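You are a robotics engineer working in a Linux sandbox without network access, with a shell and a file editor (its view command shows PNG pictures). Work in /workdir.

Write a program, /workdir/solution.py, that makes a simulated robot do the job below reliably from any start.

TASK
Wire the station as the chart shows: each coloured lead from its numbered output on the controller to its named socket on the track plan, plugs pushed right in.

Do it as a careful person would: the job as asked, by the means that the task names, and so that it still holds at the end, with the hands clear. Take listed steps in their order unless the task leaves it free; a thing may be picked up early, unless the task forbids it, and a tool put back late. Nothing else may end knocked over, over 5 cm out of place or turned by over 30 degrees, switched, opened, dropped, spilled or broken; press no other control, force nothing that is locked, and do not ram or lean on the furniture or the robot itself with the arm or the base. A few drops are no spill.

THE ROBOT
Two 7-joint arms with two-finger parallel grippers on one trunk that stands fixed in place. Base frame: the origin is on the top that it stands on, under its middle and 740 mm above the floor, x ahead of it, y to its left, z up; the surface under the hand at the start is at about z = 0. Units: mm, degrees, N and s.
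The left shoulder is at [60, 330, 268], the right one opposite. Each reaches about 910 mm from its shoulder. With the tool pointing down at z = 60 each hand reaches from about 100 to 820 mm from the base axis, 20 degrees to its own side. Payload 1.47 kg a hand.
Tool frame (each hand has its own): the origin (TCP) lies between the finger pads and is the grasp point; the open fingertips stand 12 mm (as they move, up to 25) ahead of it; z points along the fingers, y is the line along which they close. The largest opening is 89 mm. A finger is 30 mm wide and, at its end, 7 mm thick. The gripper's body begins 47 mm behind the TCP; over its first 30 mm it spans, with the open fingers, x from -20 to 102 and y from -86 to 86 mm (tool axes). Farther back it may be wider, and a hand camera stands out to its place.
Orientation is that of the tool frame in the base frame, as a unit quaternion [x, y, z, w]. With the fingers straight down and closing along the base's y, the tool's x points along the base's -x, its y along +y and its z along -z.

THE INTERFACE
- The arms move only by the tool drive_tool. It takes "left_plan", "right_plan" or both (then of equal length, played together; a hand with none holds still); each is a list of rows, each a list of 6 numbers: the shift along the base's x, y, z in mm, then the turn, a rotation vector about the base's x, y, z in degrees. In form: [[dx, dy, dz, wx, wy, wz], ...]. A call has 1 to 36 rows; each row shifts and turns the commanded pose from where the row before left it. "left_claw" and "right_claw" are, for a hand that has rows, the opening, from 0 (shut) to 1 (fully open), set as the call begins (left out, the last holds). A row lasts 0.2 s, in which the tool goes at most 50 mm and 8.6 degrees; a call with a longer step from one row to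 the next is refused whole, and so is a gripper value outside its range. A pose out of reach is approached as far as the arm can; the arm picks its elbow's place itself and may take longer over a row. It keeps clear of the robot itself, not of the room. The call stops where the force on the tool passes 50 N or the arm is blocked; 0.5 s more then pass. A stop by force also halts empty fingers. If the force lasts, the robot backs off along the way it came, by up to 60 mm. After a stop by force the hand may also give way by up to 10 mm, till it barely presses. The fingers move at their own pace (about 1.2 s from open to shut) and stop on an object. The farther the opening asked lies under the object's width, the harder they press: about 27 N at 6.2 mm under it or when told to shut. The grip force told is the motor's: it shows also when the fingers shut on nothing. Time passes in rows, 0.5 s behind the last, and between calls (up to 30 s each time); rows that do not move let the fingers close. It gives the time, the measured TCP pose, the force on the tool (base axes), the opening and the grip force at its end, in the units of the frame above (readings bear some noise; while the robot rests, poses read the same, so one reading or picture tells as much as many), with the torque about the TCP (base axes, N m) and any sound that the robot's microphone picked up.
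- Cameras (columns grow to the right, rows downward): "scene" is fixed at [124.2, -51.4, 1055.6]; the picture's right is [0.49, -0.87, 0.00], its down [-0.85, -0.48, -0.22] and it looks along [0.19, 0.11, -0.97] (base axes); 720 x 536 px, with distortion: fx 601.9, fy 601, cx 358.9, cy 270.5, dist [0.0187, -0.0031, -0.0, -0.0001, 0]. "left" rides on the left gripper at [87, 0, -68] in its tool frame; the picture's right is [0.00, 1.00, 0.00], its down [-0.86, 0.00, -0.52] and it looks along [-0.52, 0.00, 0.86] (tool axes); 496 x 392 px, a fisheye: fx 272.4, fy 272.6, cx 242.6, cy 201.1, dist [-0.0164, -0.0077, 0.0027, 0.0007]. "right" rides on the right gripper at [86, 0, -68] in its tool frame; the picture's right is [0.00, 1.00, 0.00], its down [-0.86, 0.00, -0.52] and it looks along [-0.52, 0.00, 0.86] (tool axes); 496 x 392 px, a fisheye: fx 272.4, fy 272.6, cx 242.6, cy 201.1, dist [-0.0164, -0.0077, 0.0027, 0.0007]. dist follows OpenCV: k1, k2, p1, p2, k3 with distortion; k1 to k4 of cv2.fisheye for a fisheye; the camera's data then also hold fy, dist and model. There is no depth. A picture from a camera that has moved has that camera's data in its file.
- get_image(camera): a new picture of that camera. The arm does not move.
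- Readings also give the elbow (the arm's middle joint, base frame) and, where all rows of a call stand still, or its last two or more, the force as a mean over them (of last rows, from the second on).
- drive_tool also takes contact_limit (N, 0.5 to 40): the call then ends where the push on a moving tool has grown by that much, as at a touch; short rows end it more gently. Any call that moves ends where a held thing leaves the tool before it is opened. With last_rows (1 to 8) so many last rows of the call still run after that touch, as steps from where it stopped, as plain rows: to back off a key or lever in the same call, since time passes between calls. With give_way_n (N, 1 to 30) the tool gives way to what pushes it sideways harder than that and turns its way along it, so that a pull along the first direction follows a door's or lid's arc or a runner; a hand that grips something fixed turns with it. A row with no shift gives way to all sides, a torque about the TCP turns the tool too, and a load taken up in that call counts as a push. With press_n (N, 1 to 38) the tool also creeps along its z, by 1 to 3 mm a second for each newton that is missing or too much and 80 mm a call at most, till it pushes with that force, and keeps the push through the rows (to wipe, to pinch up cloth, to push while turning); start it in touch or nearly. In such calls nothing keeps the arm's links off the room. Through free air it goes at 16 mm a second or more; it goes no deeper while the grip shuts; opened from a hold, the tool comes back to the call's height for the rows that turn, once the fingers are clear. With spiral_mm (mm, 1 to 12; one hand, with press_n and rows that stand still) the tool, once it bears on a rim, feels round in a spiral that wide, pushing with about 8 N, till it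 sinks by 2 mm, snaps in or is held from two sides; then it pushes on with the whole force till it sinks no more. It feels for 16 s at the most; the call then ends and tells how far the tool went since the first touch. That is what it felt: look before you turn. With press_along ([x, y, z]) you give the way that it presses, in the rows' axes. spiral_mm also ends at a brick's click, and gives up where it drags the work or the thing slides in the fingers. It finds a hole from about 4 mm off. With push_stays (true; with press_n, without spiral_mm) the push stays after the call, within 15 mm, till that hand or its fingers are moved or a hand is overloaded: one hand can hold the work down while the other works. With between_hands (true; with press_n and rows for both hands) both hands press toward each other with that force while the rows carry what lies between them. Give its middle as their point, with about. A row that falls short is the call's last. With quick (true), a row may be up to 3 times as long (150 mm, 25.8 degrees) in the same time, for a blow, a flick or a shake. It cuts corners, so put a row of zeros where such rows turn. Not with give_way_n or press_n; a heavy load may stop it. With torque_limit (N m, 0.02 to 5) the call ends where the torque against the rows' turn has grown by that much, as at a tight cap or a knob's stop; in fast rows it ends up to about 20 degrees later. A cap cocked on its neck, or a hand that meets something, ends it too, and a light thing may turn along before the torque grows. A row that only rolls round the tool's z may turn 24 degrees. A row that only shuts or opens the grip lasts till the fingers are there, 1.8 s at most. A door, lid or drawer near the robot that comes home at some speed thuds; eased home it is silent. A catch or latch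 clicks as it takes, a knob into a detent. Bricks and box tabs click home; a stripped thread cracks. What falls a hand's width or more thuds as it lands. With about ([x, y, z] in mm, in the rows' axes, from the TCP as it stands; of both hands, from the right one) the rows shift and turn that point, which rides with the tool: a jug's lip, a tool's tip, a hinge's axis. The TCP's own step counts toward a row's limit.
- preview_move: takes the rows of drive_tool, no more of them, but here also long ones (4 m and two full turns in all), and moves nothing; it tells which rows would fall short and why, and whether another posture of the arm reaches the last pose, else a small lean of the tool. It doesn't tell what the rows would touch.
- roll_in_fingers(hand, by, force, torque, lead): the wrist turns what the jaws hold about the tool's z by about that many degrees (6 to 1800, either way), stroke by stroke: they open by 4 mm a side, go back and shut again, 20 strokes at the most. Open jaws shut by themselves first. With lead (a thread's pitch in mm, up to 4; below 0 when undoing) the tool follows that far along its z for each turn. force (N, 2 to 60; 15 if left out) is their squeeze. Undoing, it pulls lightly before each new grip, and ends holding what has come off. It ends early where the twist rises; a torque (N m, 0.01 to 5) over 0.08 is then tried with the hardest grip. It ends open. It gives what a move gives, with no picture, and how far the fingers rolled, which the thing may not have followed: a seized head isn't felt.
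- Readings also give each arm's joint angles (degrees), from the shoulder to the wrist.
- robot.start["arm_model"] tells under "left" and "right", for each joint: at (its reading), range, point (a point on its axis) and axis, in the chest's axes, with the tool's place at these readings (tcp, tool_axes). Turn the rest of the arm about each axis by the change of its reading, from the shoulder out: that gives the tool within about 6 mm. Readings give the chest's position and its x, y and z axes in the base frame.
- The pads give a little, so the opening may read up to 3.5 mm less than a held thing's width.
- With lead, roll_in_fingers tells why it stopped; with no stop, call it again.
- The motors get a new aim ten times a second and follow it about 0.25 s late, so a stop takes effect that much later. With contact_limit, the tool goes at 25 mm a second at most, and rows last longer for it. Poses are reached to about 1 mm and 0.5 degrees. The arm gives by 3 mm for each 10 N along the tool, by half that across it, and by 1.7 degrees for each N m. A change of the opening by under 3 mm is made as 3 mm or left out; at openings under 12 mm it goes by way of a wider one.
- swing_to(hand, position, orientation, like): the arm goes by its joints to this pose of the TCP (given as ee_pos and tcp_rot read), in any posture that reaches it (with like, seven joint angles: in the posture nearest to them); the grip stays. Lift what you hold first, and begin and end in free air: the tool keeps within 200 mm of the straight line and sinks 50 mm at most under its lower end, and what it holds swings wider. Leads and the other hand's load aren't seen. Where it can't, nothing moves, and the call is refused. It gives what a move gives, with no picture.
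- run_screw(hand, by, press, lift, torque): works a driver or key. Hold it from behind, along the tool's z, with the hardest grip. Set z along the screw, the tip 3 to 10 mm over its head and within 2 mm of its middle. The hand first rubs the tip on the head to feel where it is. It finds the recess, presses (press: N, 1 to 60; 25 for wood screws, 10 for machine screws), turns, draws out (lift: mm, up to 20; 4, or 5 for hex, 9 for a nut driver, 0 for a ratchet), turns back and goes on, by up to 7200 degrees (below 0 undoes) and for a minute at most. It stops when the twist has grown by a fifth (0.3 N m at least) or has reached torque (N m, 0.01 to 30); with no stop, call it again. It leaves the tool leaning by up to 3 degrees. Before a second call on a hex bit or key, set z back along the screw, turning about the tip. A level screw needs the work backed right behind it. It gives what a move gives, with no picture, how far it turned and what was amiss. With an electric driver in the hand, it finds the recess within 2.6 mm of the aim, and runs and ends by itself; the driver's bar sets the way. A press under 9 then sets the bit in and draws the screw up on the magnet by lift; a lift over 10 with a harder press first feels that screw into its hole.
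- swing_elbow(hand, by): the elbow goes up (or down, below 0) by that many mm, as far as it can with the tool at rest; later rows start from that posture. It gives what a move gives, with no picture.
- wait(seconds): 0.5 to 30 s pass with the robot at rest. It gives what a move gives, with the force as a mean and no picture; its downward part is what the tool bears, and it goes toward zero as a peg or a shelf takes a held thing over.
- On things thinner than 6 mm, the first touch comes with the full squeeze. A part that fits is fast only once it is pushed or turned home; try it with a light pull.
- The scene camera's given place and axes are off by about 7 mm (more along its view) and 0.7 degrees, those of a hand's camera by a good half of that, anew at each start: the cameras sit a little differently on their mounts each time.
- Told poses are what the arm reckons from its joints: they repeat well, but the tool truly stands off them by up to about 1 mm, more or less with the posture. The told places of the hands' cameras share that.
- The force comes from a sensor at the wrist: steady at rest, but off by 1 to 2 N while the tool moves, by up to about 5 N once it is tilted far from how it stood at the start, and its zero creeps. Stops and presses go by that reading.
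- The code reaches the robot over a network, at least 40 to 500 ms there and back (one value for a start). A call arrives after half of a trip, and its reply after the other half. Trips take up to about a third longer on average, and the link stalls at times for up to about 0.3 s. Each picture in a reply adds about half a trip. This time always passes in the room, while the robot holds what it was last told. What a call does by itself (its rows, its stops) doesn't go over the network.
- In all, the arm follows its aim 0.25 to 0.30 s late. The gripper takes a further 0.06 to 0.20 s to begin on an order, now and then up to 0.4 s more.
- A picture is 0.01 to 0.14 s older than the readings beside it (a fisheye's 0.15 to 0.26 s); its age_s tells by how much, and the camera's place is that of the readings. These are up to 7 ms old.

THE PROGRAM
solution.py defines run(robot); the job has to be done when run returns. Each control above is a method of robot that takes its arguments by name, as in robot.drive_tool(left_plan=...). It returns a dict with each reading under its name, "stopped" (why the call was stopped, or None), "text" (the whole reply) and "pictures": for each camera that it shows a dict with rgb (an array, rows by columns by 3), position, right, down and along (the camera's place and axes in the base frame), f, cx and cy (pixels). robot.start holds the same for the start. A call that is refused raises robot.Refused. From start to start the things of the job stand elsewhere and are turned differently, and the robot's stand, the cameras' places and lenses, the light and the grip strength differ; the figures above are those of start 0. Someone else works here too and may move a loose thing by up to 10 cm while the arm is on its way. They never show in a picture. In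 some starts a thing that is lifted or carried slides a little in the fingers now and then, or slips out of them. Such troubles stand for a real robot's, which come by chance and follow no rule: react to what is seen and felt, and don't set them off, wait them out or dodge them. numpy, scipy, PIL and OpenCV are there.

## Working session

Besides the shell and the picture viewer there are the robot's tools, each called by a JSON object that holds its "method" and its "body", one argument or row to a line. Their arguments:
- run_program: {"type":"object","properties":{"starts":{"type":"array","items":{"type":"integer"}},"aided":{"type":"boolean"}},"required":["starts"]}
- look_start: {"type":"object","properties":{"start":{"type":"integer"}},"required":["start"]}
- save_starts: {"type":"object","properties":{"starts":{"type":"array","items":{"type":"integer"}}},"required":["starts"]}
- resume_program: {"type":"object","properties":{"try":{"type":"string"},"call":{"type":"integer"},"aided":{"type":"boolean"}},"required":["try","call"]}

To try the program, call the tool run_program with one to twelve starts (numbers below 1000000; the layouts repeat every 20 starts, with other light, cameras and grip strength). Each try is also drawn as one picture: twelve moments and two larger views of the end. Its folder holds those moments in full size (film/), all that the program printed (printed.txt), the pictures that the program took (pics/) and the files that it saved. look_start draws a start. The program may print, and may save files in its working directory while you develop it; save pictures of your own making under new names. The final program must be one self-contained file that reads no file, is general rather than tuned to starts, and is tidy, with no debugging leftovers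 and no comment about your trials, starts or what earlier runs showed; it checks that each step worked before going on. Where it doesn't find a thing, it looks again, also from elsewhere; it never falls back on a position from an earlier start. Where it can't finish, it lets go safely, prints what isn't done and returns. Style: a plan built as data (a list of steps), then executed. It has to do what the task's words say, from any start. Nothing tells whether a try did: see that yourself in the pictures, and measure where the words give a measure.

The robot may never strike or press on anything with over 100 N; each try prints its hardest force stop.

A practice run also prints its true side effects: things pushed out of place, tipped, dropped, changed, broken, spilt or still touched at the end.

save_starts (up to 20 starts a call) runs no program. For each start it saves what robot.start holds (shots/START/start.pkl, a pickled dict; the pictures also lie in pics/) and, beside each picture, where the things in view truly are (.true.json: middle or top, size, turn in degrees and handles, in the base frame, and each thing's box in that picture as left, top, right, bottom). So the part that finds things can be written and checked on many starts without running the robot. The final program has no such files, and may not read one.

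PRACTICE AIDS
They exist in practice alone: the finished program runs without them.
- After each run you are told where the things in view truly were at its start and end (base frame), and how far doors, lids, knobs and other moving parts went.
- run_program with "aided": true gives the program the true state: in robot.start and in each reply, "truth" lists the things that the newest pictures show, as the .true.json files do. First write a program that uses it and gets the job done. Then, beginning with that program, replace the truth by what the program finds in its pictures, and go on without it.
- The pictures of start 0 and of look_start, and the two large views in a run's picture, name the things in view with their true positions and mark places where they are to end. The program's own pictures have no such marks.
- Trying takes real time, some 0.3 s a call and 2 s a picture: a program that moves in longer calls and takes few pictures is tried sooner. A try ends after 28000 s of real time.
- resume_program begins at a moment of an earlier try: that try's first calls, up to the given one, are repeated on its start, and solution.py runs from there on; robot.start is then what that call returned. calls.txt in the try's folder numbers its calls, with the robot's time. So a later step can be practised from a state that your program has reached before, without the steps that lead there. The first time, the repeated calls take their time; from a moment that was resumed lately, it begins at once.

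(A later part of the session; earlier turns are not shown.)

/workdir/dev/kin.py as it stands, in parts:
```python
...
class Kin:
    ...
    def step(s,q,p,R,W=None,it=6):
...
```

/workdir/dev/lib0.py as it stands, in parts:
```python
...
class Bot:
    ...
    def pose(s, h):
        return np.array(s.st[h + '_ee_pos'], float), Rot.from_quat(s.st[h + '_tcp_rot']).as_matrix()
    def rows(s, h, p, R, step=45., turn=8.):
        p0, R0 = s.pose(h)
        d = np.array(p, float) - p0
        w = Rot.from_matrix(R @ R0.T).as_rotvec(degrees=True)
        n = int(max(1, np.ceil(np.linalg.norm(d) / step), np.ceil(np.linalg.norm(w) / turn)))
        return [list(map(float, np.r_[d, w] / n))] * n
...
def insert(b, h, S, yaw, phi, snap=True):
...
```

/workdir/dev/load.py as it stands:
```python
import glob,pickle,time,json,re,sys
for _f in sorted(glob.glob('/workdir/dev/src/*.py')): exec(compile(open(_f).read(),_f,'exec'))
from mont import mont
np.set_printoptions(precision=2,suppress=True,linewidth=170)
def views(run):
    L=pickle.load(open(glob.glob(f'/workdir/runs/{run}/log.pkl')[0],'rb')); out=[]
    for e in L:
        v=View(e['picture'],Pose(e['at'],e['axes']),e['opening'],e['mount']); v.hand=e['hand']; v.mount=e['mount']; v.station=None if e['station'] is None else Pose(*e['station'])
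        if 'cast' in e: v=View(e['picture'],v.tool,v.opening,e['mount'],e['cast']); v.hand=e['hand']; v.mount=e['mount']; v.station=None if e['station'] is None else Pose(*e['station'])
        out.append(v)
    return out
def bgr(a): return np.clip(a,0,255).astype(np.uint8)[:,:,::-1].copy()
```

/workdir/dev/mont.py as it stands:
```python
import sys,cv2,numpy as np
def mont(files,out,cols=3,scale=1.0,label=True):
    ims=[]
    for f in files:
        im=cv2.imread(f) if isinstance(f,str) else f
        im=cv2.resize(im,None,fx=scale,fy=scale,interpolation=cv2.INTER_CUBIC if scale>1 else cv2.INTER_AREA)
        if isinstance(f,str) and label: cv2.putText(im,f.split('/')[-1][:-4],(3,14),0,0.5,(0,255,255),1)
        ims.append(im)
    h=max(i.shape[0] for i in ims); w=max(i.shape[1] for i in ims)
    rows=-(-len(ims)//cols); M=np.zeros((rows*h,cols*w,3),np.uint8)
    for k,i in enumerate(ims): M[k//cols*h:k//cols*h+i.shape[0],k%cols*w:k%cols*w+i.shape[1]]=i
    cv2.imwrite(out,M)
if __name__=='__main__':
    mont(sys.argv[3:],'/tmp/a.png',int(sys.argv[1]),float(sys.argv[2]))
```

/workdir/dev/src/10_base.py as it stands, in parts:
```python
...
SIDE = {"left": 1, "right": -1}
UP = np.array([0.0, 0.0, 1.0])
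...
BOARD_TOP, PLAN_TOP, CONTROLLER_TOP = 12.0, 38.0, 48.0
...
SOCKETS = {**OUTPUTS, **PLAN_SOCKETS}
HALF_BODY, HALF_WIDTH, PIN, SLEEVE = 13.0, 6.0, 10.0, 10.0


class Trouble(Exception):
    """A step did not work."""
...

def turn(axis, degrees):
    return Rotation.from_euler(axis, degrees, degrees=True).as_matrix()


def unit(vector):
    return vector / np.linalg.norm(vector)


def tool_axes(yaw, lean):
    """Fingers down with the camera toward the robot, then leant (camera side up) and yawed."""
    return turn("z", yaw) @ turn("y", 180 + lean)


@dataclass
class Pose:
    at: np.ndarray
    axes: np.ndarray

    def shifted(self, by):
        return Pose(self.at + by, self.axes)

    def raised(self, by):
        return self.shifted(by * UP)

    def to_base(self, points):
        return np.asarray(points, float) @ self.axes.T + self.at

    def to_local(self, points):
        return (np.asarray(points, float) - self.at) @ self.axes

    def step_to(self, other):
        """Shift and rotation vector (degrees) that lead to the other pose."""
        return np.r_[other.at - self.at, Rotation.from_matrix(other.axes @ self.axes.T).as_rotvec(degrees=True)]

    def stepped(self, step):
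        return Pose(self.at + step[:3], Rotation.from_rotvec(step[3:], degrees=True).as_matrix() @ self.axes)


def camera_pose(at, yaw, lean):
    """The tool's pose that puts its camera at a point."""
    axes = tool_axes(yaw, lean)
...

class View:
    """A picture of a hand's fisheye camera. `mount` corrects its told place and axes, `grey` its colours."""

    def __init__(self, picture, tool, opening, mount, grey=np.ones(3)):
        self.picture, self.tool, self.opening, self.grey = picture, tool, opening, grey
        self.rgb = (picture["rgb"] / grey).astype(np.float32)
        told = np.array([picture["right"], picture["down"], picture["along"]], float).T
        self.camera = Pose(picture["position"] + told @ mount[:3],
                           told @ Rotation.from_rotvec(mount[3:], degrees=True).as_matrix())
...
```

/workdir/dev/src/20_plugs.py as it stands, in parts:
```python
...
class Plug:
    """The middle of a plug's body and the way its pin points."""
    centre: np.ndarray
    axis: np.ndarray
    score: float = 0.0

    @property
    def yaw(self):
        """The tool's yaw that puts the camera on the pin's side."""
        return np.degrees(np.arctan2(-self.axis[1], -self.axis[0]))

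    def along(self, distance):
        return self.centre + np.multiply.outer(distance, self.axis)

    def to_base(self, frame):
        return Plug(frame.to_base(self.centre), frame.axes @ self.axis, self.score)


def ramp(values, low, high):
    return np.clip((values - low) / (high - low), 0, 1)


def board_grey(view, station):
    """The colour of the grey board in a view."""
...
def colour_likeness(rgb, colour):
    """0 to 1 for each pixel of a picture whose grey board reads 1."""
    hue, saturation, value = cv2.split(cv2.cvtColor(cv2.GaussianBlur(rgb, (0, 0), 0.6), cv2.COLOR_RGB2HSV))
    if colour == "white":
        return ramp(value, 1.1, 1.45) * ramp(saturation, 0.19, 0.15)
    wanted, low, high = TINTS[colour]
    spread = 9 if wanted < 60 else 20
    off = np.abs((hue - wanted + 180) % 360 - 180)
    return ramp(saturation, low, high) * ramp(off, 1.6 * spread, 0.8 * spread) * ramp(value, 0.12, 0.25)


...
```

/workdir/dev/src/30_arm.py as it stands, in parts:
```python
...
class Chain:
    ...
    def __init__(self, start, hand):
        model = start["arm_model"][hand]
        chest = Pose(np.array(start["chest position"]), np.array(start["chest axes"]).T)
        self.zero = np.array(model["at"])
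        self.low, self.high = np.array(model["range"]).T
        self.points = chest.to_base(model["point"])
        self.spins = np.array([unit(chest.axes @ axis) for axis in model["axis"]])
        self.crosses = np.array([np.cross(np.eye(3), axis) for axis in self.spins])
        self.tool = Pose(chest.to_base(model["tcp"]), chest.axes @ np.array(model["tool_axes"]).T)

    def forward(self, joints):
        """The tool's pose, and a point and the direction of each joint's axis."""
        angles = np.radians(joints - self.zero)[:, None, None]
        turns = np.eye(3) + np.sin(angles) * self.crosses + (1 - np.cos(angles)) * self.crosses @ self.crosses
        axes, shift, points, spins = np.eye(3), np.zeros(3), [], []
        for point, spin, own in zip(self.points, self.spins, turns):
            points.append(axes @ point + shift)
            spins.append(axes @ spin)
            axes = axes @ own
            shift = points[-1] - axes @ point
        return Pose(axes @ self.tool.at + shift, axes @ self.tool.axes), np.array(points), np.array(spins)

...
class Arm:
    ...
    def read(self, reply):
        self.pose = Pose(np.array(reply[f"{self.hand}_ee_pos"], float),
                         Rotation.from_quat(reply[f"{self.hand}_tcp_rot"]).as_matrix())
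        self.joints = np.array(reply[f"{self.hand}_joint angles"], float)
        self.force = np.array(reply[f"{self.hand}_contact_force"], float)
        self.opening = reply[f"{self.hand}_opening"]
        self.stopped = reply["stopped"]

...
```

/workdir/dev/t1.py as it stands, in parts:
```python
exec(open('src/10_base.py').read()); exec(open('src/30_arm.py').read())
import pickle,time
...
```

View /tmp/a.png

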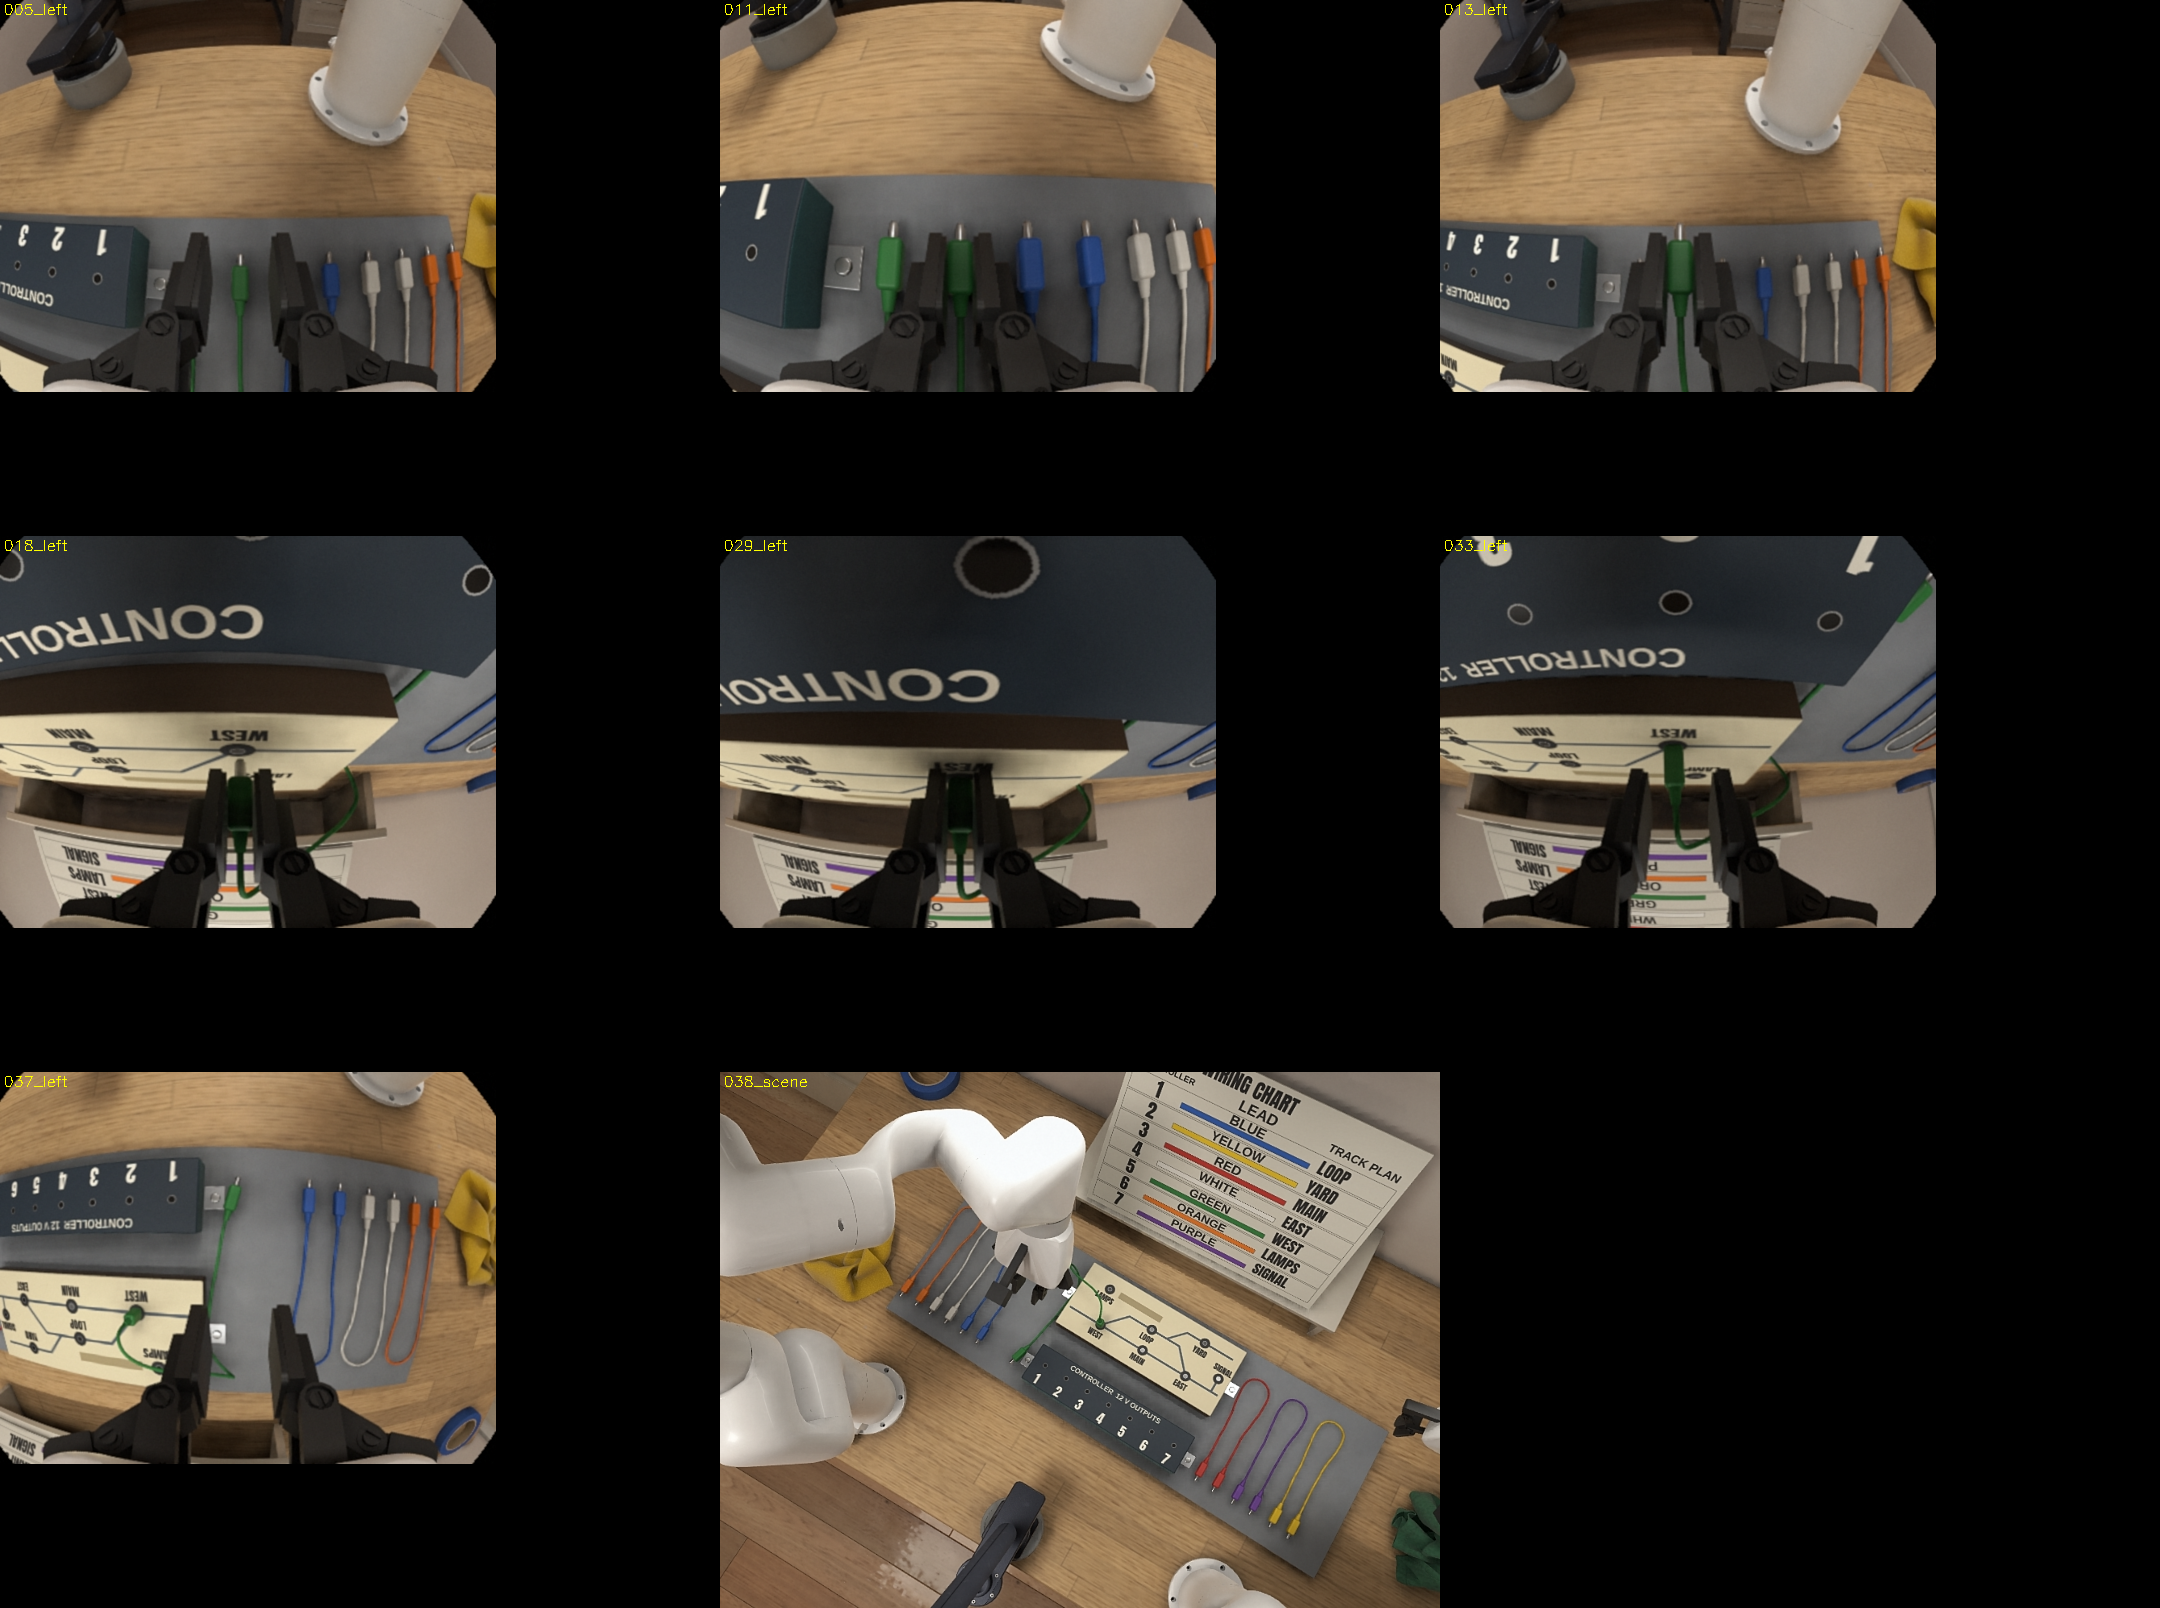

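```bash
cd /workdir/dev; python3 -c "import scipy,numpy,cv2;print(scipy.__version__,numpy.__version__,cv2.__version__)"
python3 - <<'E'
import re
s=open('src/10_base.py').read()
a=s.index('def turn(axis'); b=s.index('class View:')
new='''def turn(axis, degrees):
    """The rotation matrix, or an array of them, about the x, y or z axis."""
    cross = np.cross(np.eye(3), np.eye(3)["xyz".index(axis)])
    angle = np.radians(degrees)[..., None, None]
    return np.eye(3) + np.sin(angle) * cross + (1 - np.cos(angle)) * (cross @ cross)


def unit(vector):
    return vector / np.linalg.norm(vector)


def wrapped(degrees):
    return (degrees + 180) % 360 - 180


def ramp(values, low, high):
    return np.clip((values - low) / (high - low), 0, 1)


@dataclass
class Pose:
    """A place with axes, or an array of them."""
    at: np.ndarray
    axes: np.ndarray

    def __getitem__(self, index):
        return Pose(self.at[index], self.axes[index])

    @property
    def yaw(self):
        return np.degrees(np.arctan2(-self.axes[0, 1], self.axes[1, 1]))

    def shifted(self, by):
        return Pose(self.at + by, self.axes)

    def to_base(self, points):
        origin = self.at if self.at.ndim == 1 else self.at[..., None, :]
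        return np.asarray(points, float) @ self.axes.swapaxes(-1, -2) + origin

    def to_local(self, points):
        return (np.asarray(points, float) - self.at) @ self.axes

    def step_to(self, other):
        """Shift and rotation vector (degrees) that lead to the other pose."""
        return np.r_[other.at - self.at, Rotation.from_matrix(other.axes @ self.axes.T).as_rotvec(degrees=True)]

    def stepped(self, step):
        return Pose(self.at + step[:3], Rotation.from_rotvec(step[3:], degrees=True).as_matrix() @ self.axes)


BASE = Pose(np.zeros(3), np.eye(3))


def tool_pose(stance):
    """A stance is x, y, z, yaw, lean: fingers down, camera toward the robot, then leant (camera up) and yawed."""
    stance = np.asarray(stance, float)
    return Pose(stance[..., :3], turn("z", stance[..., 3]) @ turn("y", 180 + stance[..., 4]))


def stance_with(own_point, at, yaw, lean):
    """The stance that puts a point of the tool at a place."""
    return np.r_[at - tool_pose([0, 0, 0, yaw, lean]).to_base(own_point), yaw, lean]


def raised(stance, by):
    return stance + np.multiply.outer(by, [0, 0, 1, 0, 0])


'''
s=s[:a]+new+s[b:]
open('src/10_base.py','w').write(s)
s=open('src/20_plugs.py').read()
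s=s.replace('''def ramp(values, low, high):
    return np.clip((values - low) / (high - low), 0, 1)


''','')
s=s.replace('''    def along(self''','''    @property
    def pitch(self):
        """How steeply the pin points down."""
        return np.degrees(np.arcsin(-self.axis[2]))

    def along(self''')
s=s.replace("np.abs((hue - wanted + 180) % 360 - 180)","np.abs(wrapped(hue - wanted))")
open('src/20_plugs.py','w').write(s)
E
cat > src/25_room.py <<'E'
# ---------------------------------------------------------------- kinematics and clearance

class Chain:
    """An arm's kinematics, for arrays of postures."""

    def __init__(self, start, hand):
        model = start["arm_model"][hand]
        chest = Pose(np.array(start["chest position"]), np.array(start["chest axes"]).T)
        self.zero = np.array(model["at"])
        self.low, self.high = np.array(model["range"]).T
        self.points = chest.to_base(model["point"])
        self.spins = np.array([unit(chest.axes @ axis) for axis in model["axis"]])
        self.crosses = np.array([np.cross(np.eye(3), axis) for axis in self.spins])
        self.tool = Pose(chest.to_base(model["tcp"]), chest.axes @ np.array(model["tool_axes"]).T)

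    def forward(self, joints):
        """The tool's pose, and a point and the direction of each joint's axis."""
        angles = np.radians(joints - self.zero)[..., None, None]
        turns = np.eye(3) + np.sin(angles) * self.crosses + (1 - np.cos(angles)) * (self.crosses @ self.crosses)
        axes, shift, points, spins = np.zeros(joints.shape[:-1] + (3, 3)) + np.eye(3), 0, [], []
        for index, (point, spin) in enumerate(zip(self.points, self.spins)):
            points.append(axes @ point + shift)
            spins.append(axes @ spin)
            axes = axes @ turns[..., index, :, :]
            shift = points[-1] - axes @ point
        return Pose(axes @ self.tool.at + shift, axes @ self.tool.axes), np.stack(points, -2), np.stack(spins, -2)

    def solve(self, joints, goal, rounds):
        """The joints that reach a pose by the least motion, as the arm itself picks them, and whether they do."""
        for _ in range(rounds):
            tool, points, spins = self.forward(joints)
            twist = np.cross(tool.axes, goal.axes, axis=-2).sum(-1) / 2
            error = np.concatenate([(goal.at - tool.at) / 300, twist], -1)
            rates = np.concatenate([np.cross(spins, tool.at[..., None, :] - points) / 300, spins], -1)
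            change = rates @ np.linalg.solve(rates.swapaxes(-1, -2) @ rates + 1e-3 * np.eye(6), error[..., None])
            joints = np.clip(joints + np.clip(np.degrees(change[..., 0]), -25, 25), self.low, self.high)
        return joints, (np.linalg.norm(error, axis=-1) < 0.02) & ((tool.axes * goal.axes).sum((-1, -2)) > 2)

    def follow(self, joints, stances):
        """The postures along a path of stances (its steps on the first axis), and whether all are reached."""
        postures, reached = [], True
        for stance in stances:
            joints, fine = self.solve(joints, tool_pose(stance), 3)
            postures.append(joints)
            reached = reached & fine
        return np.array(postures), reached

    def strain(self, joints):
        """0 in an easy posture, 1 at a joint's limit or where the arm can hardly move some way."""
        tool, points, spins = self.forward(joints)
        rates = np.concatenate([np.cross(spins, tool.at[..., None, :] - points) / 300, spins], -1)
        agility = np.sqrt(np.abs(np.linalg.det(rates.swapaxes(-1, -2) @ rates)))
        slack = np.minimum(joints - self.low, self.high - joints).min(-1)
        return np.maximum(ramp(slack, 22, 3), ramp(agility, 0.6, 0.1))

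    def links(self, joints):
        """The tool's pose, and the middles of the balls (of LINK_RADII) that cover the arm's links."""
        tool, points, spins = self.forward(joints)
        shoulder, upper, elbow, wrist, flange = (points[..., index, :] for index in (1, 2, 3, 4, 6))
        bend = wrist + ((elbow - wrist) * spins[..., 4, :]).sum(-1, keepdims=True) * spins[..., 4, :]
        balls = [shoulder + (upper - shoulder) * share for share in (0.3, 0.65)] + [elbow]
        balls += [bend + (wrist - bend) * share for share in (0.1, 0.33, 0.56, 0.78, 1)]
        balls += [flange - tool.axes[..., 2] * back for back in (97, 50, 5)]
        return tool, np.stack(balls, -2)


LINK_RADII = np.array([60, 60, 75, 55, 50, 50, 55, 60, 46, 44, 42])


def hand_balls(opening):
    """Rows of x, y, z (tool axes), radius and wanted room, for balls that cover the hand."""
    gap, balls = opening / 2, []
    for side in (-1, 1):
        balls += [(x, side * (gap + 3.5), FINGERTIP - 3.5, 3, 2) for x in (-11.5, 0, 11.5)]
        balls += [(x, side * (gap + 7), z, 6.5, 3) for x in (-8.5, 8.5) for z in (5, -12)]
        balls += [(0, side * (gap + y), z, 13, 6) for y, z in ((18, -32), (38, -52), (38, -70))]
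        balls += [(0, side * y, z, radius, 8) for y, z, radius in ((12, -67, 22), (27, -90, 28), (16, -122, 37))]
        balls += [(x, side * 9, z, 9, 10) for x, z in ((95, -68), (107, -83), (79, -74))]
    return np.array(balls + [(88, 0, -92, 14, 10), (62, 0, -106, 12, 10)], float)


def block(frame, low, high, rounding=0.0):
    """An obstacle as one row: middle, axes, half sizes and rounding."""
    low, high = np.array(low, float), np.array(high, float)
    return np.r_[frame.to_base((low + high) / 2), frame.axes.ravel(), (high - low) / 2, rounding]


def furniture(station):
    """What stands fast round the arms."""
    chart = Pose(station.to_base([250, 0, 90]), station.axes @ turn("y", 30))
    boom = Pose(np.array([0.0, 0, 110]), turn("y", -15))
    return [block(station, low, high) for low, high in (
        ((-900, -900, -99), (900, 900, 0)), ((-50, -425, 0), (215, 420, BOARD_TOP)), CONTROLLER, TRACK_PLAN,
        ((248, -295, 0), (420, 295, 90)), ((420, -900, 0), (500, 900, 900)), ((-900, -900, 0), (900, -780, 900)),
        ((-200, -780, 0), (300, -470, 120)), ((-200, 445, 0), (300, 900, 35)))] + [
        block(chart, (0, -255, 0), (30, 255, 300)), block(boom, (-35, -35, 0), (35, 35, 650)),
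        block(BASE, (-50, -50, 0), (50, 50, 70)), block(BASE, (0, -35, 0), (88, 35, 125))]


def plug_block(plug, cord=0.0):
    frame = tool_pose([*plug.centre, plug.yaw, -plug.pitch])
    return block(frame, (-HALF_BODY - cord, -HALF_WIDTH, -HALF_WIDTH), (HALF_BODY, HALF_WIDTH, HALF_WIDTH))


def distances(points, blocks):
    """How far each point lies from the nearest block."""
    points, nearest = points.astype(np.float32), np.inf
    for row in np.array(blocks, np.float32):
        outside = np.maximum(np.abs((points - row[:3]) @ row[3:12].reshape(3, 3)) - row[12:15], 0)
        nearest = np.minimum(nearest, np.sqrt(np.einsum("...i,...i", outside, outside)) - row[15])
    return nearest


def hand_crowding(tool, opening, blocks):
    """0 where the hand has room to spare, 1 or more where it touches a block."""
    balls = hand_balls(opening)
    room = distances(tool.to_base(balls[:, :3]), blocks) - balls[:, 3]
    return np.maximum(1 - room / balls[:, 4], 0).max(-1)


def arm_crowding(chain, joints, blocks):
    """The same for the links, also among themselves."""
    tool, links = chain.links(joints)
    room = (distances(links, blocks) - LINK_RADII).min(-1)
    ends = np.concatenate([links[..., 6:, :], tool.to_base([(0, 0, -85), (0, 0, -15), (90, 0, -78)])], -2)
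    column = chain.points[0] - np.outer([0, 80, 160, 230], UP)
    trunk = np.concatenate([links[..., :2, :], np.broadcast_to(column, joints.shape[:-1] + (4, 3))], -2)
    apart = np.linalg.norm(ends[..., None, :] - trunk[..., None, :, :], axis=-1).min(-1)
    own_room = (apart - 65 - np.r_[LINK_RADII[6:], 55, 35, 28]).min(-1)
    return np.maximum(1 - np.minimum(room, own_room) / 30, 0)


def penalty(*levels):
    """A cost that grows with each level and bars any that reaches 1."""
    return sum(np.where(level < 1, level ** 2, np.inf) for level in levels)


E
python3 - <<'E'
s=open('/workdir/dev/src/10_base.py').read()
s=s.replace('''HALF_BODY, HALF_WIDTH, PIN, SLEEVE = 13.0, 6.0, 10.0, 10.0
''','''CONTROLLER = (-35, -152, 0), (30, 152, CONTROLLER_TOP)
TRACK_PLAN = (75, -153, 0), (206, 153, PLAN_TOP)
HALF_BODY, HALF_WIDTH, PIN, SLEEVE = 13.0, 6.0, 10.0, 10.0

# The hand, in tool axes.
CAMERA, FINGERTIP, HALF_FINGER = np.array([87.0, 0, -68]), 25.0, 15.0
''')
open('/workdir/dev/src/10_base.py','w').write(s)
E
ls /workdir/shots/0; python3 - <<'E'
import json,glob
print(json.dumps(json.load(open(glob.glob('/workdir/shots/0/pics/*scene*.true.json')[0])))[:1500])
E
```

```text
1.16.1 2.3.5 4.12.0
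pics
start.pkl
{"time_s": 0.0, "things": [{"name": "red lead", "centre": [347.0, -247.0, 14.0], "corners": [[259.0, -260.0, 18.0], [415.0, -267.0, 14.0], [417.0, -232.0, 14.0], [260.0, -227.0, 18.0]], "top_z": 18.0, "box": [488, 306, 550, 397]}, {"name": "red plug", "centre": [237.0, -226.0, 18.0], "size": [12.0, 12.0, 46.0], "yaw": 88.0, "tilt": 90, "foot_top_z": [12.0, 24.0], "box": [474, 385, 490, 409]}, {"name": "red plug", "centre": [236.0, -259.0, 18.0], "size": [12.0, 12.0, 46.0], "yaw": 88.0, "tilt": 90, "foot_top_z": [12.0, 24.0], "box": [491, 395, 506, 420]}, {"name": "blue lead", "centre": [366.0, 230.0, 14.0], "corners": [[279.0, 249.0, 18.0], [278.0, 216.0, 18.0], [437.0, 212.0, 14.0], [436.0, 244.0, 14.0]], "top_z": 18.0, "box": [254, 170, 313, 250]}, {"name": "blue plug", "centre": [257.0, 250.0, 18.0], "size": [12.0, 12.0, 46.0], "yaw": 88.0, "tilt": 90, "foot_top_z": [12.0, 24.0], "box": [240, 240, 256, 262]}, {"name": "blue plug", "centre": [255.0, 217.0, 18.0], "size": [12.0, 12.0, 46.0], "yaw": 88.0, "tilt": 90, "foot_top_z": [12.0, 24.0], "box": [255, 250, 271, 272]}, {"name": "yellow lead", "centre": [341.0, -388.0, 14.0], "corners": [[253.0, -400.0, 18.0], [415.0, -407.0, 14.0], [415.0, -375.0, 14.0], [255.0, -367.0, 18.0]], "top_z": 18.0, "box": [561, 349, 625, 442]}, {"name": "yellow plug", "centre": [232.0, -366.0, 18.0], "size": [12.0, 12.0, 46.0], "yaw": 88.0, "tilt": 90, "foot_top_z": [12.0, 24.0], "box": [548, 431, 563, 456]}, {"name": "yellow plug", "centre": 
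```

```bash
cd /workdir/dev; cat > src/30_arm.py <<'E'
# ---------------------------------------------------------------- the arms

PARKED = np.array([-20.0, -35, 0, 130, 0, 90, -140])
SEEDS = np.random.default_rng(0).uniform([-50, -60, -70, 70, -120, 20, -170], [110, 30, 70, 160, 120, 130, 170], (90, 7))


def rows_between(start, goal, speed):
    """Equal rows from one pose to another; speed 1 is nearly the most that a row allows."""
    step = start.step_to(goal)
    count = int(np.ceil(max(np.linalg.norm(step[:3]) / 46, np.linalg.norm(step[3:]) / 8.2, 1e-6) / speed))
    return [step / count] * count


class Arm:
    """One arm with its hand and camera. `aim` is the commanded pose, `pose` the measured one."""

    def __init__(self, robot, hand):
        self.robot, self.hand, self.side = robot, hand, SIDE[hand]
        self.chain = Chain(robot.start, hand)
        self.mount, self.grey = np.zeros(6), np.full(3, 100.0)
        self.station = Pose(np.array([180.0, 30, 0]), np.eye(3))  # the nearest it can stand, until it has been seen
        self.read(robot.start)
        self.aim = self.pose

    def read(self, reply):
        self.pose = Pose(np.array(reply[f"{self.hand}_ee_pos"], float),
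                         Rotation.from_quat(reply[f"{self.hand}_tcp_rot"]).as_matrix())
        self.joints = np.array(reply[f"{self.hand}_joint angles"], float)
        self.force = np.array(reply[f"{self.hand}_contact_force"], float)
        self.opening = reply[f"{self.hand}_opening"]
        self.stopped = reply["stopped"]

    def drive(self, rows, opening=None, **options):
        """Play rows; returns why they were stopped, or None."""
        if opening is not None:
            options[f"{self.hand}_claw"] = min(opening / 89, 1.0)
        for first in range(0, len(rows), 36):
            part = rows[first:first + 36]
            self.read(self.robot.drive_tool(**{f"{self.hand}_plan": np.array(part).tolist()}, **options))
            for row in part:
                self.aim = self.aim.stepped(row)
            if self.stopped or "press_n" in options or np.linalg.norm(self.aim.at - self.pose.at) > 12:
                self.aim = self.pose
            if self.stopped:
                break
        return self.stopped

    def move(self, *stances, speed=1.0, **options):
        goals = [tool_pose(stance) for stance in stances]
        legs = zip([self.aim] + goals, goals)
        return self.drive([row for start, goal in legs for row in rows_between(start, goal, speed)], **options)

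    def grip(self, opening):
        self.drive([np.zeros(6)], opening)

    def swing(self, joints):
        goal = self.chain.forward(joints)[0]
        self.read(self.robot.swing_to(hand=self.hand, position=goal.at.tolist(), like=joints.tolist(),
                                      orientation=Rotation.from_matrix(goal.axes).as_quat().tolist()))
        self.aim = self.pose if self.stopped else goal

    def look(self):
        picture = self.robot.get_image(camera=self.hand)["pictures"][self.hand]
        return View(picture, self.pose, self.opening, self.mount, self.grey)

    def blocks(self):
        """This arm as obstacles for the other one."""
        tool, links = self.chain.links(self.joints)
        balls = [*zip(links, LINK_RADII), (tool.to_base([20, 0, -60]), 100)]
        foot = self.chain.points[0] * [1, 1, 0]
        return [block(BASE, at, at, radius + 25) for at, radius in balls] + [block(BASE, foot, self.chain.points[0], 70)]

    def posture_cost(self, joints, blocks):
        return penalty(arm_crowding(self.chain, joints, blocks), self.chain.strain(joints))

    def postures(self, stance, blocks, count):
        """Different postures that reach a stance, the roomiest first, and their costs."""
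        joints, reached = self.chain.solve(np.vstack([self.joints, SEEDS]), tool_pose(stance), 25)
        joints = joints[reached]
        costs = self.posture_cost(joints, blocks) + (np.abs(joints - self.joints) / 500).sum(-1) ** 2 / 3
        chosen = []
        for index in np.argsort(costs):
            if np.isfinite(costs[index]) and all(np.abs(joints[index] - joints[other]).max() > 18 for other in chosen):
                chosen.append(index)
        return joints[chosen[:count]], costs[chosen[:count]]

    def way_to(self, goal, blocks):
        """Postures between which the joints can move evenly to a goal without touching anything, or None."""
        def crowding(joints):
            hand = hand_crowding(self.chain.forward(joints)[0], self.opening, blocks)
            return np.maximum(hand, arm_crowding(self.chain, joints, blocks))

        allowed = max(0.7, crowding(np.array([self.joints, goal])).max() + 0.05)
        middle = (self.joints + goal) / 2
        for count, spread in ((1, 0), (60, 15), (200, 35), (400, 60)):
            vias = middle + np.random.default_rng(spread).normal(0, spread, (count, 7))
            vias = np.clip(vias, self.chain.low + 8, self.chain.high - 8)
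            path = np.concatenate([np.linspace(self.joints, vias, 12), np.linspace(vias, goal, 12)])
            length = np.linalg.norm(np.diff(self.chain.links(path)[1], axis=0), axis=-1).sum(0).max(-1)
            costs = np.where(crowding(path).max(0) <= allowed, length, np.inf)
            if np.isfinite(costs.min()):
                return [vias[costs.argmin()], goal] if spread else [goal]
        return None

    def travel(self, goal, blocks):
        """Bring the empty hand to a posture."""
        way = self.way_to(goal, blocks)
        if way is None:
            raise Trouble(f"the {self.hand} arm finds no free way")
        for via in way:
            pieces = int(np.ceil((np.abs(via - self.joints) / [50, 50, 50, 50, 70, 70, 120]).max()))
            for joints in np.linspace(self.joints, via, pieces + 1)[1:]:
                self.swing(joints)
                if self.stopped:
                    raise Trouble(f"the {self.hand} arm was stopped on its way")


E
cat > src/35_route.py <<'E'
# ---------------------------------------------------------------- planning how to take a plug and where to bring it

SLANTS = (20, 25, 30, 35, 42)  # between fingers and pin: the hand leans back to pick, and forward to plug in
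CARRY_HEIGHT = 155.0
RELEASE_OPENING = 23.0


def ideal_hold(slant):
    """A plug in tool axes, held so that one corner of the fingertips clears the board and the other the socket."""
    axis = turn("y", slant)[:, 2]
    back = turn("y", slant)[:, 0]
    corner = np.array([HALF_FINGER, 0, FINGERTIP])
    centre = (corner @ axis + 2.5 - HALF_BODY) * axis + (corner * [-1, 1, 1] @ back + HALF_WIDTH - 1) * back
    return Plug(centre, axis)


def stance_for(held, plug, yaw):
    """The stance that puts a held plug where another one is."""
    slant = np.degrees(np.arctan2(held.axis[0], held.axis[2]))
    return stance_with(held.centre, plug.centre, yaw, 90 - slant - plug.pitch)


def lifted(stance):
    return raised(stance, np.maximum(CARRY_HEIGHT - stance[..., 2], 50))


def carry_path(start, ends):
    """Up, across and down, from a stance to each of several."""
    ends = ends.copy()
    ends[..., 3] = start[3] + wrapped(ends[..., 3] - start[3])
    start = np.broadcast_to(start, ends.shape)
    return np.concatenate([np.linspace(start, lifted(start), 4)[1:], np.linspace(lifted(start), lifted(ends), 15)[1:],
                           np.linspace(lifted(ends), ends, 4)[1:]])


@dataclass
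class Route:
    """How an arm takes a plug to its goal: the posture over the plug, the grip, and the hand's yaw at the goal."""
    cost: float
    arm: Arm
    posture: np.ndarray
    slant: float
    skew: float
    yaw: float

    @property
    def opening(self):
        return grip_opening(self.skew)


def grip_opening(skew):
    return 22 + 0.3 * abs(skew)


def delivery_costs(arm, joints, start, ends, blocks):
    """The cost of carrying a plug to each end stance (columns) from each posture at the start (rows)."""
    path = carry_path(start, ends)
    postures, reached = arm.chain.follow(np.repeat(joints[:, None], len(ends), 1), path)
    hand = hand_crowding(tool_pose(path[2:]), RELEASE_OPENING, blocks).max(0)
    twist = np.abs(wrapped(ends[:, 3] - start[3])) / 150
    costs = arm.posture_cost(postures[2::2], blocks).max(0) + arm.posture_cost(postures[-1], blocks)
    return np.where(reached, costs + penalty(hand, twist), np.inf)


def routes(arm, plug, goal, yaws, blocks, slants=SLANTS):
    """The best route for each slant that can bring a plug to a goal."""
    for slant in slants:
        held = ideal_hold(slant)
        grips = [(skew, stance_for(held, plug, plug.yaw + skew)) for skew in (0, -10, 10, -20, 20, -30, 30)]
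        grip_costs = [penalty(hand_crowding(tool_pose(raised(start, [0, 15])), grip_opening(skew), blocks).max())
                      + (skew / 25) ** 2 for skew, start in grips]
        ends = np.array([stance_for(held, goal, yaw) for yaw in yaws])
        ends = ends[hand_crowding(tool_pose(ends), RELEASE_OPENING, blocks) < 1]
        for choice in np.argsort(grip_costs)[:3]:
            skew, start = grips[choice]
            if not np.isfinite(grip_costs[choice]) or not len(ends):
                break
            joints, costs = arm.postures(start, blocks, 8)
            if len(joints):
                costs = costs[:, None] + delivery_costs(arm, joints, start, ends, blocks) + grip_costs[choice]
                posture, end = np.unravel_index(costs.argmin(), costs.shape)
                if np.isfinite(costs.min()):
                    above = arm.chain.follow(joints[posture], np.linspace(start, lifted(start), 4))[0][-1]
                    yield Route(costs.min(), arm, above, slant, skew, ends[end, 3])
                    break


E
cat > t4.py <<'E'
from load import *
class Fake:
    def __init__(s,n): s.start=pickle.load(open(f'/workdir/shots/{n}/start.pkl','rb'))
def true_station(n):
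    P={}
    for f in glob.glob(f'/workdir/shots/{n}/pics/*.true.json'):
        for t in json.load(open(f))['things']:
            if t['name'].endswith('plug'): P.setdefault(t['name'],set()).add(tuple(t['centre']))
    c={k.split()[0]:np.mean(list(v),0) for k,v in P.items() if len(v)==2}
    V=dict(green=204.5,blue=271.5,white=338.5,red=-204.5,yellow=-344.5)
    A=np.array([[1,V[k]] for k in c]); X=np.linalg.lstsq(A,np.array(list(c.values())),rcond=None)[0]
    yaw=np.degrees(np.arctan2(-X[1,0],X[1,1])); R=turn('z',yaw)
    return Pose(np.r_[X[0,:2],0]+R@[4,0,0],R)
LEAD=dict(green=(188,221),blue=(255,288),white=(322,355),orange=(388,422),red=(-188,-221),purple=(-258,-291),yellow=(-328,-361))
SEQ=[('red','MAIN','output 3'),('green','WEST','output 5'),('blue','output 1','LOOP'),('white','output 4','EAST'),('purple','output 7','SIGNAL'),('yellow','YARD','output 2'),('orange','LAMPS','output 6')]
if __name__=='__main__':
  for n in map(int,sys.argv[1:]):
    r=Fake(n); arms=[Arm(r,h) for h in SIDE]; st=true_station(n); print('start',n,st.at,st.yaw)
    for a in arms: a.joints=PARKED.copy(); a.station=st
    loose={(c,i):Plug(np.array([-3.,v,18]),np.array([-1.,0,0])).to_base(st) for c,vs in LEAD.items() for i,v in enumerate(vs)}
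    seated=[]
    for c,*socks in SEQ:
        for i,s in enumerate(socks):
            t=time.time(); p=loose.pop((c,i)); goal=Plug(st.to_base(SOCKETS[s])+13*UP,-UP); R=[]
            for a,o in (arms,arms[::-1]):
                B=furniture(st)+o.blocks()+[plug_block(q) for q in loose.values()]+[plug_block(q,SLEEVE) for q in seated]
                R+=list(routes(a,p,goal,np.arange(-180,180,15)+st.yaw,B))
            R.sort(key=lambda r:r.cost); seated.append(goal)
            print(c,s,'%.1fs'%(time.time()-t),' | '.join('%s %.2f s%d k%d y%d'%(r.arm.hand[0],r.cost,r.slant,r.skew,r.yaw) for r in R[:3]), R[0].posture.round().astype(int) if R else 'NONE')
E
python3 - <<'E'
import sys; sys.path.insert(0,'/workdir/dev')
from t4 import *
for n in range(20):
    s=true_station(n); print(n,s.at[:2].round(),round(s.yaw,1),end='; ')
r=Fake(0); a=Arm(r,'left'); b=Arm(r,'right')
print(a.chain.links(PARKED)[1].round(), a.chain.forward(PARKED)[0], b.chain.forward(PARKED)[0].at)
J=np.array([[32.5, 25.4, -11.6, 127.5, 19.1, 82.5, -175.1],[15.5, 1.2, 35.7, 150.4, -80.1, 27.4, -55.5],a.joints,PARKED])
tool, points, spins = a.chain.forward(J)
rates = np.concatenate([np.cross(spins, tool.at[..., None, :] - points) / 300, spins], -1)
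print(np.sqrt(np.abs(np.linalg.det(rates.swapaxes(-1, -2) @ rates))), arm_crowding(a.chain,J,furniture(true_station(0))))
E
python3 t4.py 0
```

```text
0 [249. -38.] -2.3; 1 [261.  14.] -1.4; 2 [254. -36.] -0.7; 3 [206.  66.] -1.1; 4 [266. -41.] 3.5; 5 [220.   9.] -1.5; 6 [271.  62.] -2.3; 7 [182.  55.] -0.0; 8 [253.  67.] -0.4; 9 [230. -36.] -2.4; 10 [244. -33.] -0.3; 11 [254. -40.] -2.4; 12 [232.   5.] -0.0; 13 [213.   7.] 0.7; 14 [182. -45.] -0.0; 15 [263. -37.] -1.8; 16 [274. -36.] 2.3; 17 [276. 112.] 2.8; 18 [253. -30.] -5.2; 19 [216.   6.] -1.6; [[ 12. 313. 340.]
 [-43. 293. 424.]
 [-58. 287. 538.]
 [-19. 301. 612.]
 [ 55. 328. 606.]
 [128. 355. 599.]
 [199. 381. 592.]
 [269. 406. 586.]
 [340. 432. 579.]
 [337. 431. 532.]
 [333. 430. 487.]] Pose(at=array([320.25, 424.92, 333.04]), axes=array([[-0.5 , -0.86, -0.08],
       [-0.87,  0.5 , -0.03],
       [ 0.07,  0.06, -1.  ]])) [ 320.55 -424.72  333.02]
[2.37 0.64 2.3  2.12] [0.01 0.   0.   0.  ]
start 0 [249.07 -38.16   0.  ] -2.2964915320638872
red MAIN 0.6s l 0.25 s35 k0 y-2 | r 0.25 s35 k0 y-2 | r 0.40 s42 k0 y-77 [  41   62   28   51   21  102 -121]
red output 3 0.8s r 0.14 s35 k0 y-32 | r 0.16 s42 k0 y-32 | l 0.19 s42 k0 y27 [ -74   57   91  133  -20  103 -127]
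green WEST 0.6s r 0.18 s42 k0 y-47 | r 0.20 s35 k0 y-2 | l 0.23 s35 k0 y-17 [  39   38   15   85   29   89 -133]
green output 5 0.9s l 0.08 s35 k0 y-2 | r 0.13 s42 k0 y-32 | r 0.14 s35 k0 y-32 [ -55   53   84  125  -15   98 -128]
blue output 1 0.9s r 0.10 s42 k0 y-2 | r 0.12 s35 k0 y-2 | l 0.17 s42 k0 y27 [  53   50    0   63   38   97 -130]
blue LOOP 0.6s l 0.28 s35 k0 y-62 | r 0.29 s42 k0 y-62 | l 0.29 s42 k0 y-62 [ -66   68   91  126  -26  109 -121]
white output 4 0.6s l 0.09 s30 k0 y12 | l 0.12 s42 k0 y12 | l 0.14 s35 k0 y12 [ -67   51   82  125  -19  108 -137]
white EAST 0.7s l 0.08 s35 k0 y-2 | l 0.09 s25 k0 y-2 | l 0.19 s20 k0 y-2 [ -75   46   86  128  -21  107 -144]
purple output 7 1.0s r 0.40 s35 k0 y-47 | r 0.43 s42 k0 y-47 | r 0.94 s30 k0 y-47 [ 103  -89  -83  130  -33  121 -107]
purple SIGNAL 0.6s r 0.26 s35 k0 y-47 | r 0.28 s42 k0 y-62 | r 0.36 s30 k0 y-47 [  94  -38  -91  134  -18  103 -149]
yellow YARD 0.6s r 0.10 s30 k0 y-17 | r 0.11 s35 k0 y-17 | r 0.25 s42 k0 y42 [ -84   43   84  130  -22  110 -149]
yellow output 2 0.6s r 0.14 s35 k0 y-17 | r 0.15 s20 k0 y-2 | r 0.16 s30 k0 y-17 [  87  -59  -88  131  -32  117 -141]
orange LAMPS 0.6s l 0.11 s20 k0 y-2 | l 0.11 s25 k0 y-17 | l 0.12 s35 k0 y12 [ -68   60   77  118  -23  122 -137]
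orange output 6 0.7s l 0.79 s35 k-20 y-17 | l 0.81 s30 k-20 y-17 | l 0.84 s25 k-20 y-17 [ -74   72   95  127  -41  129 -140]
```

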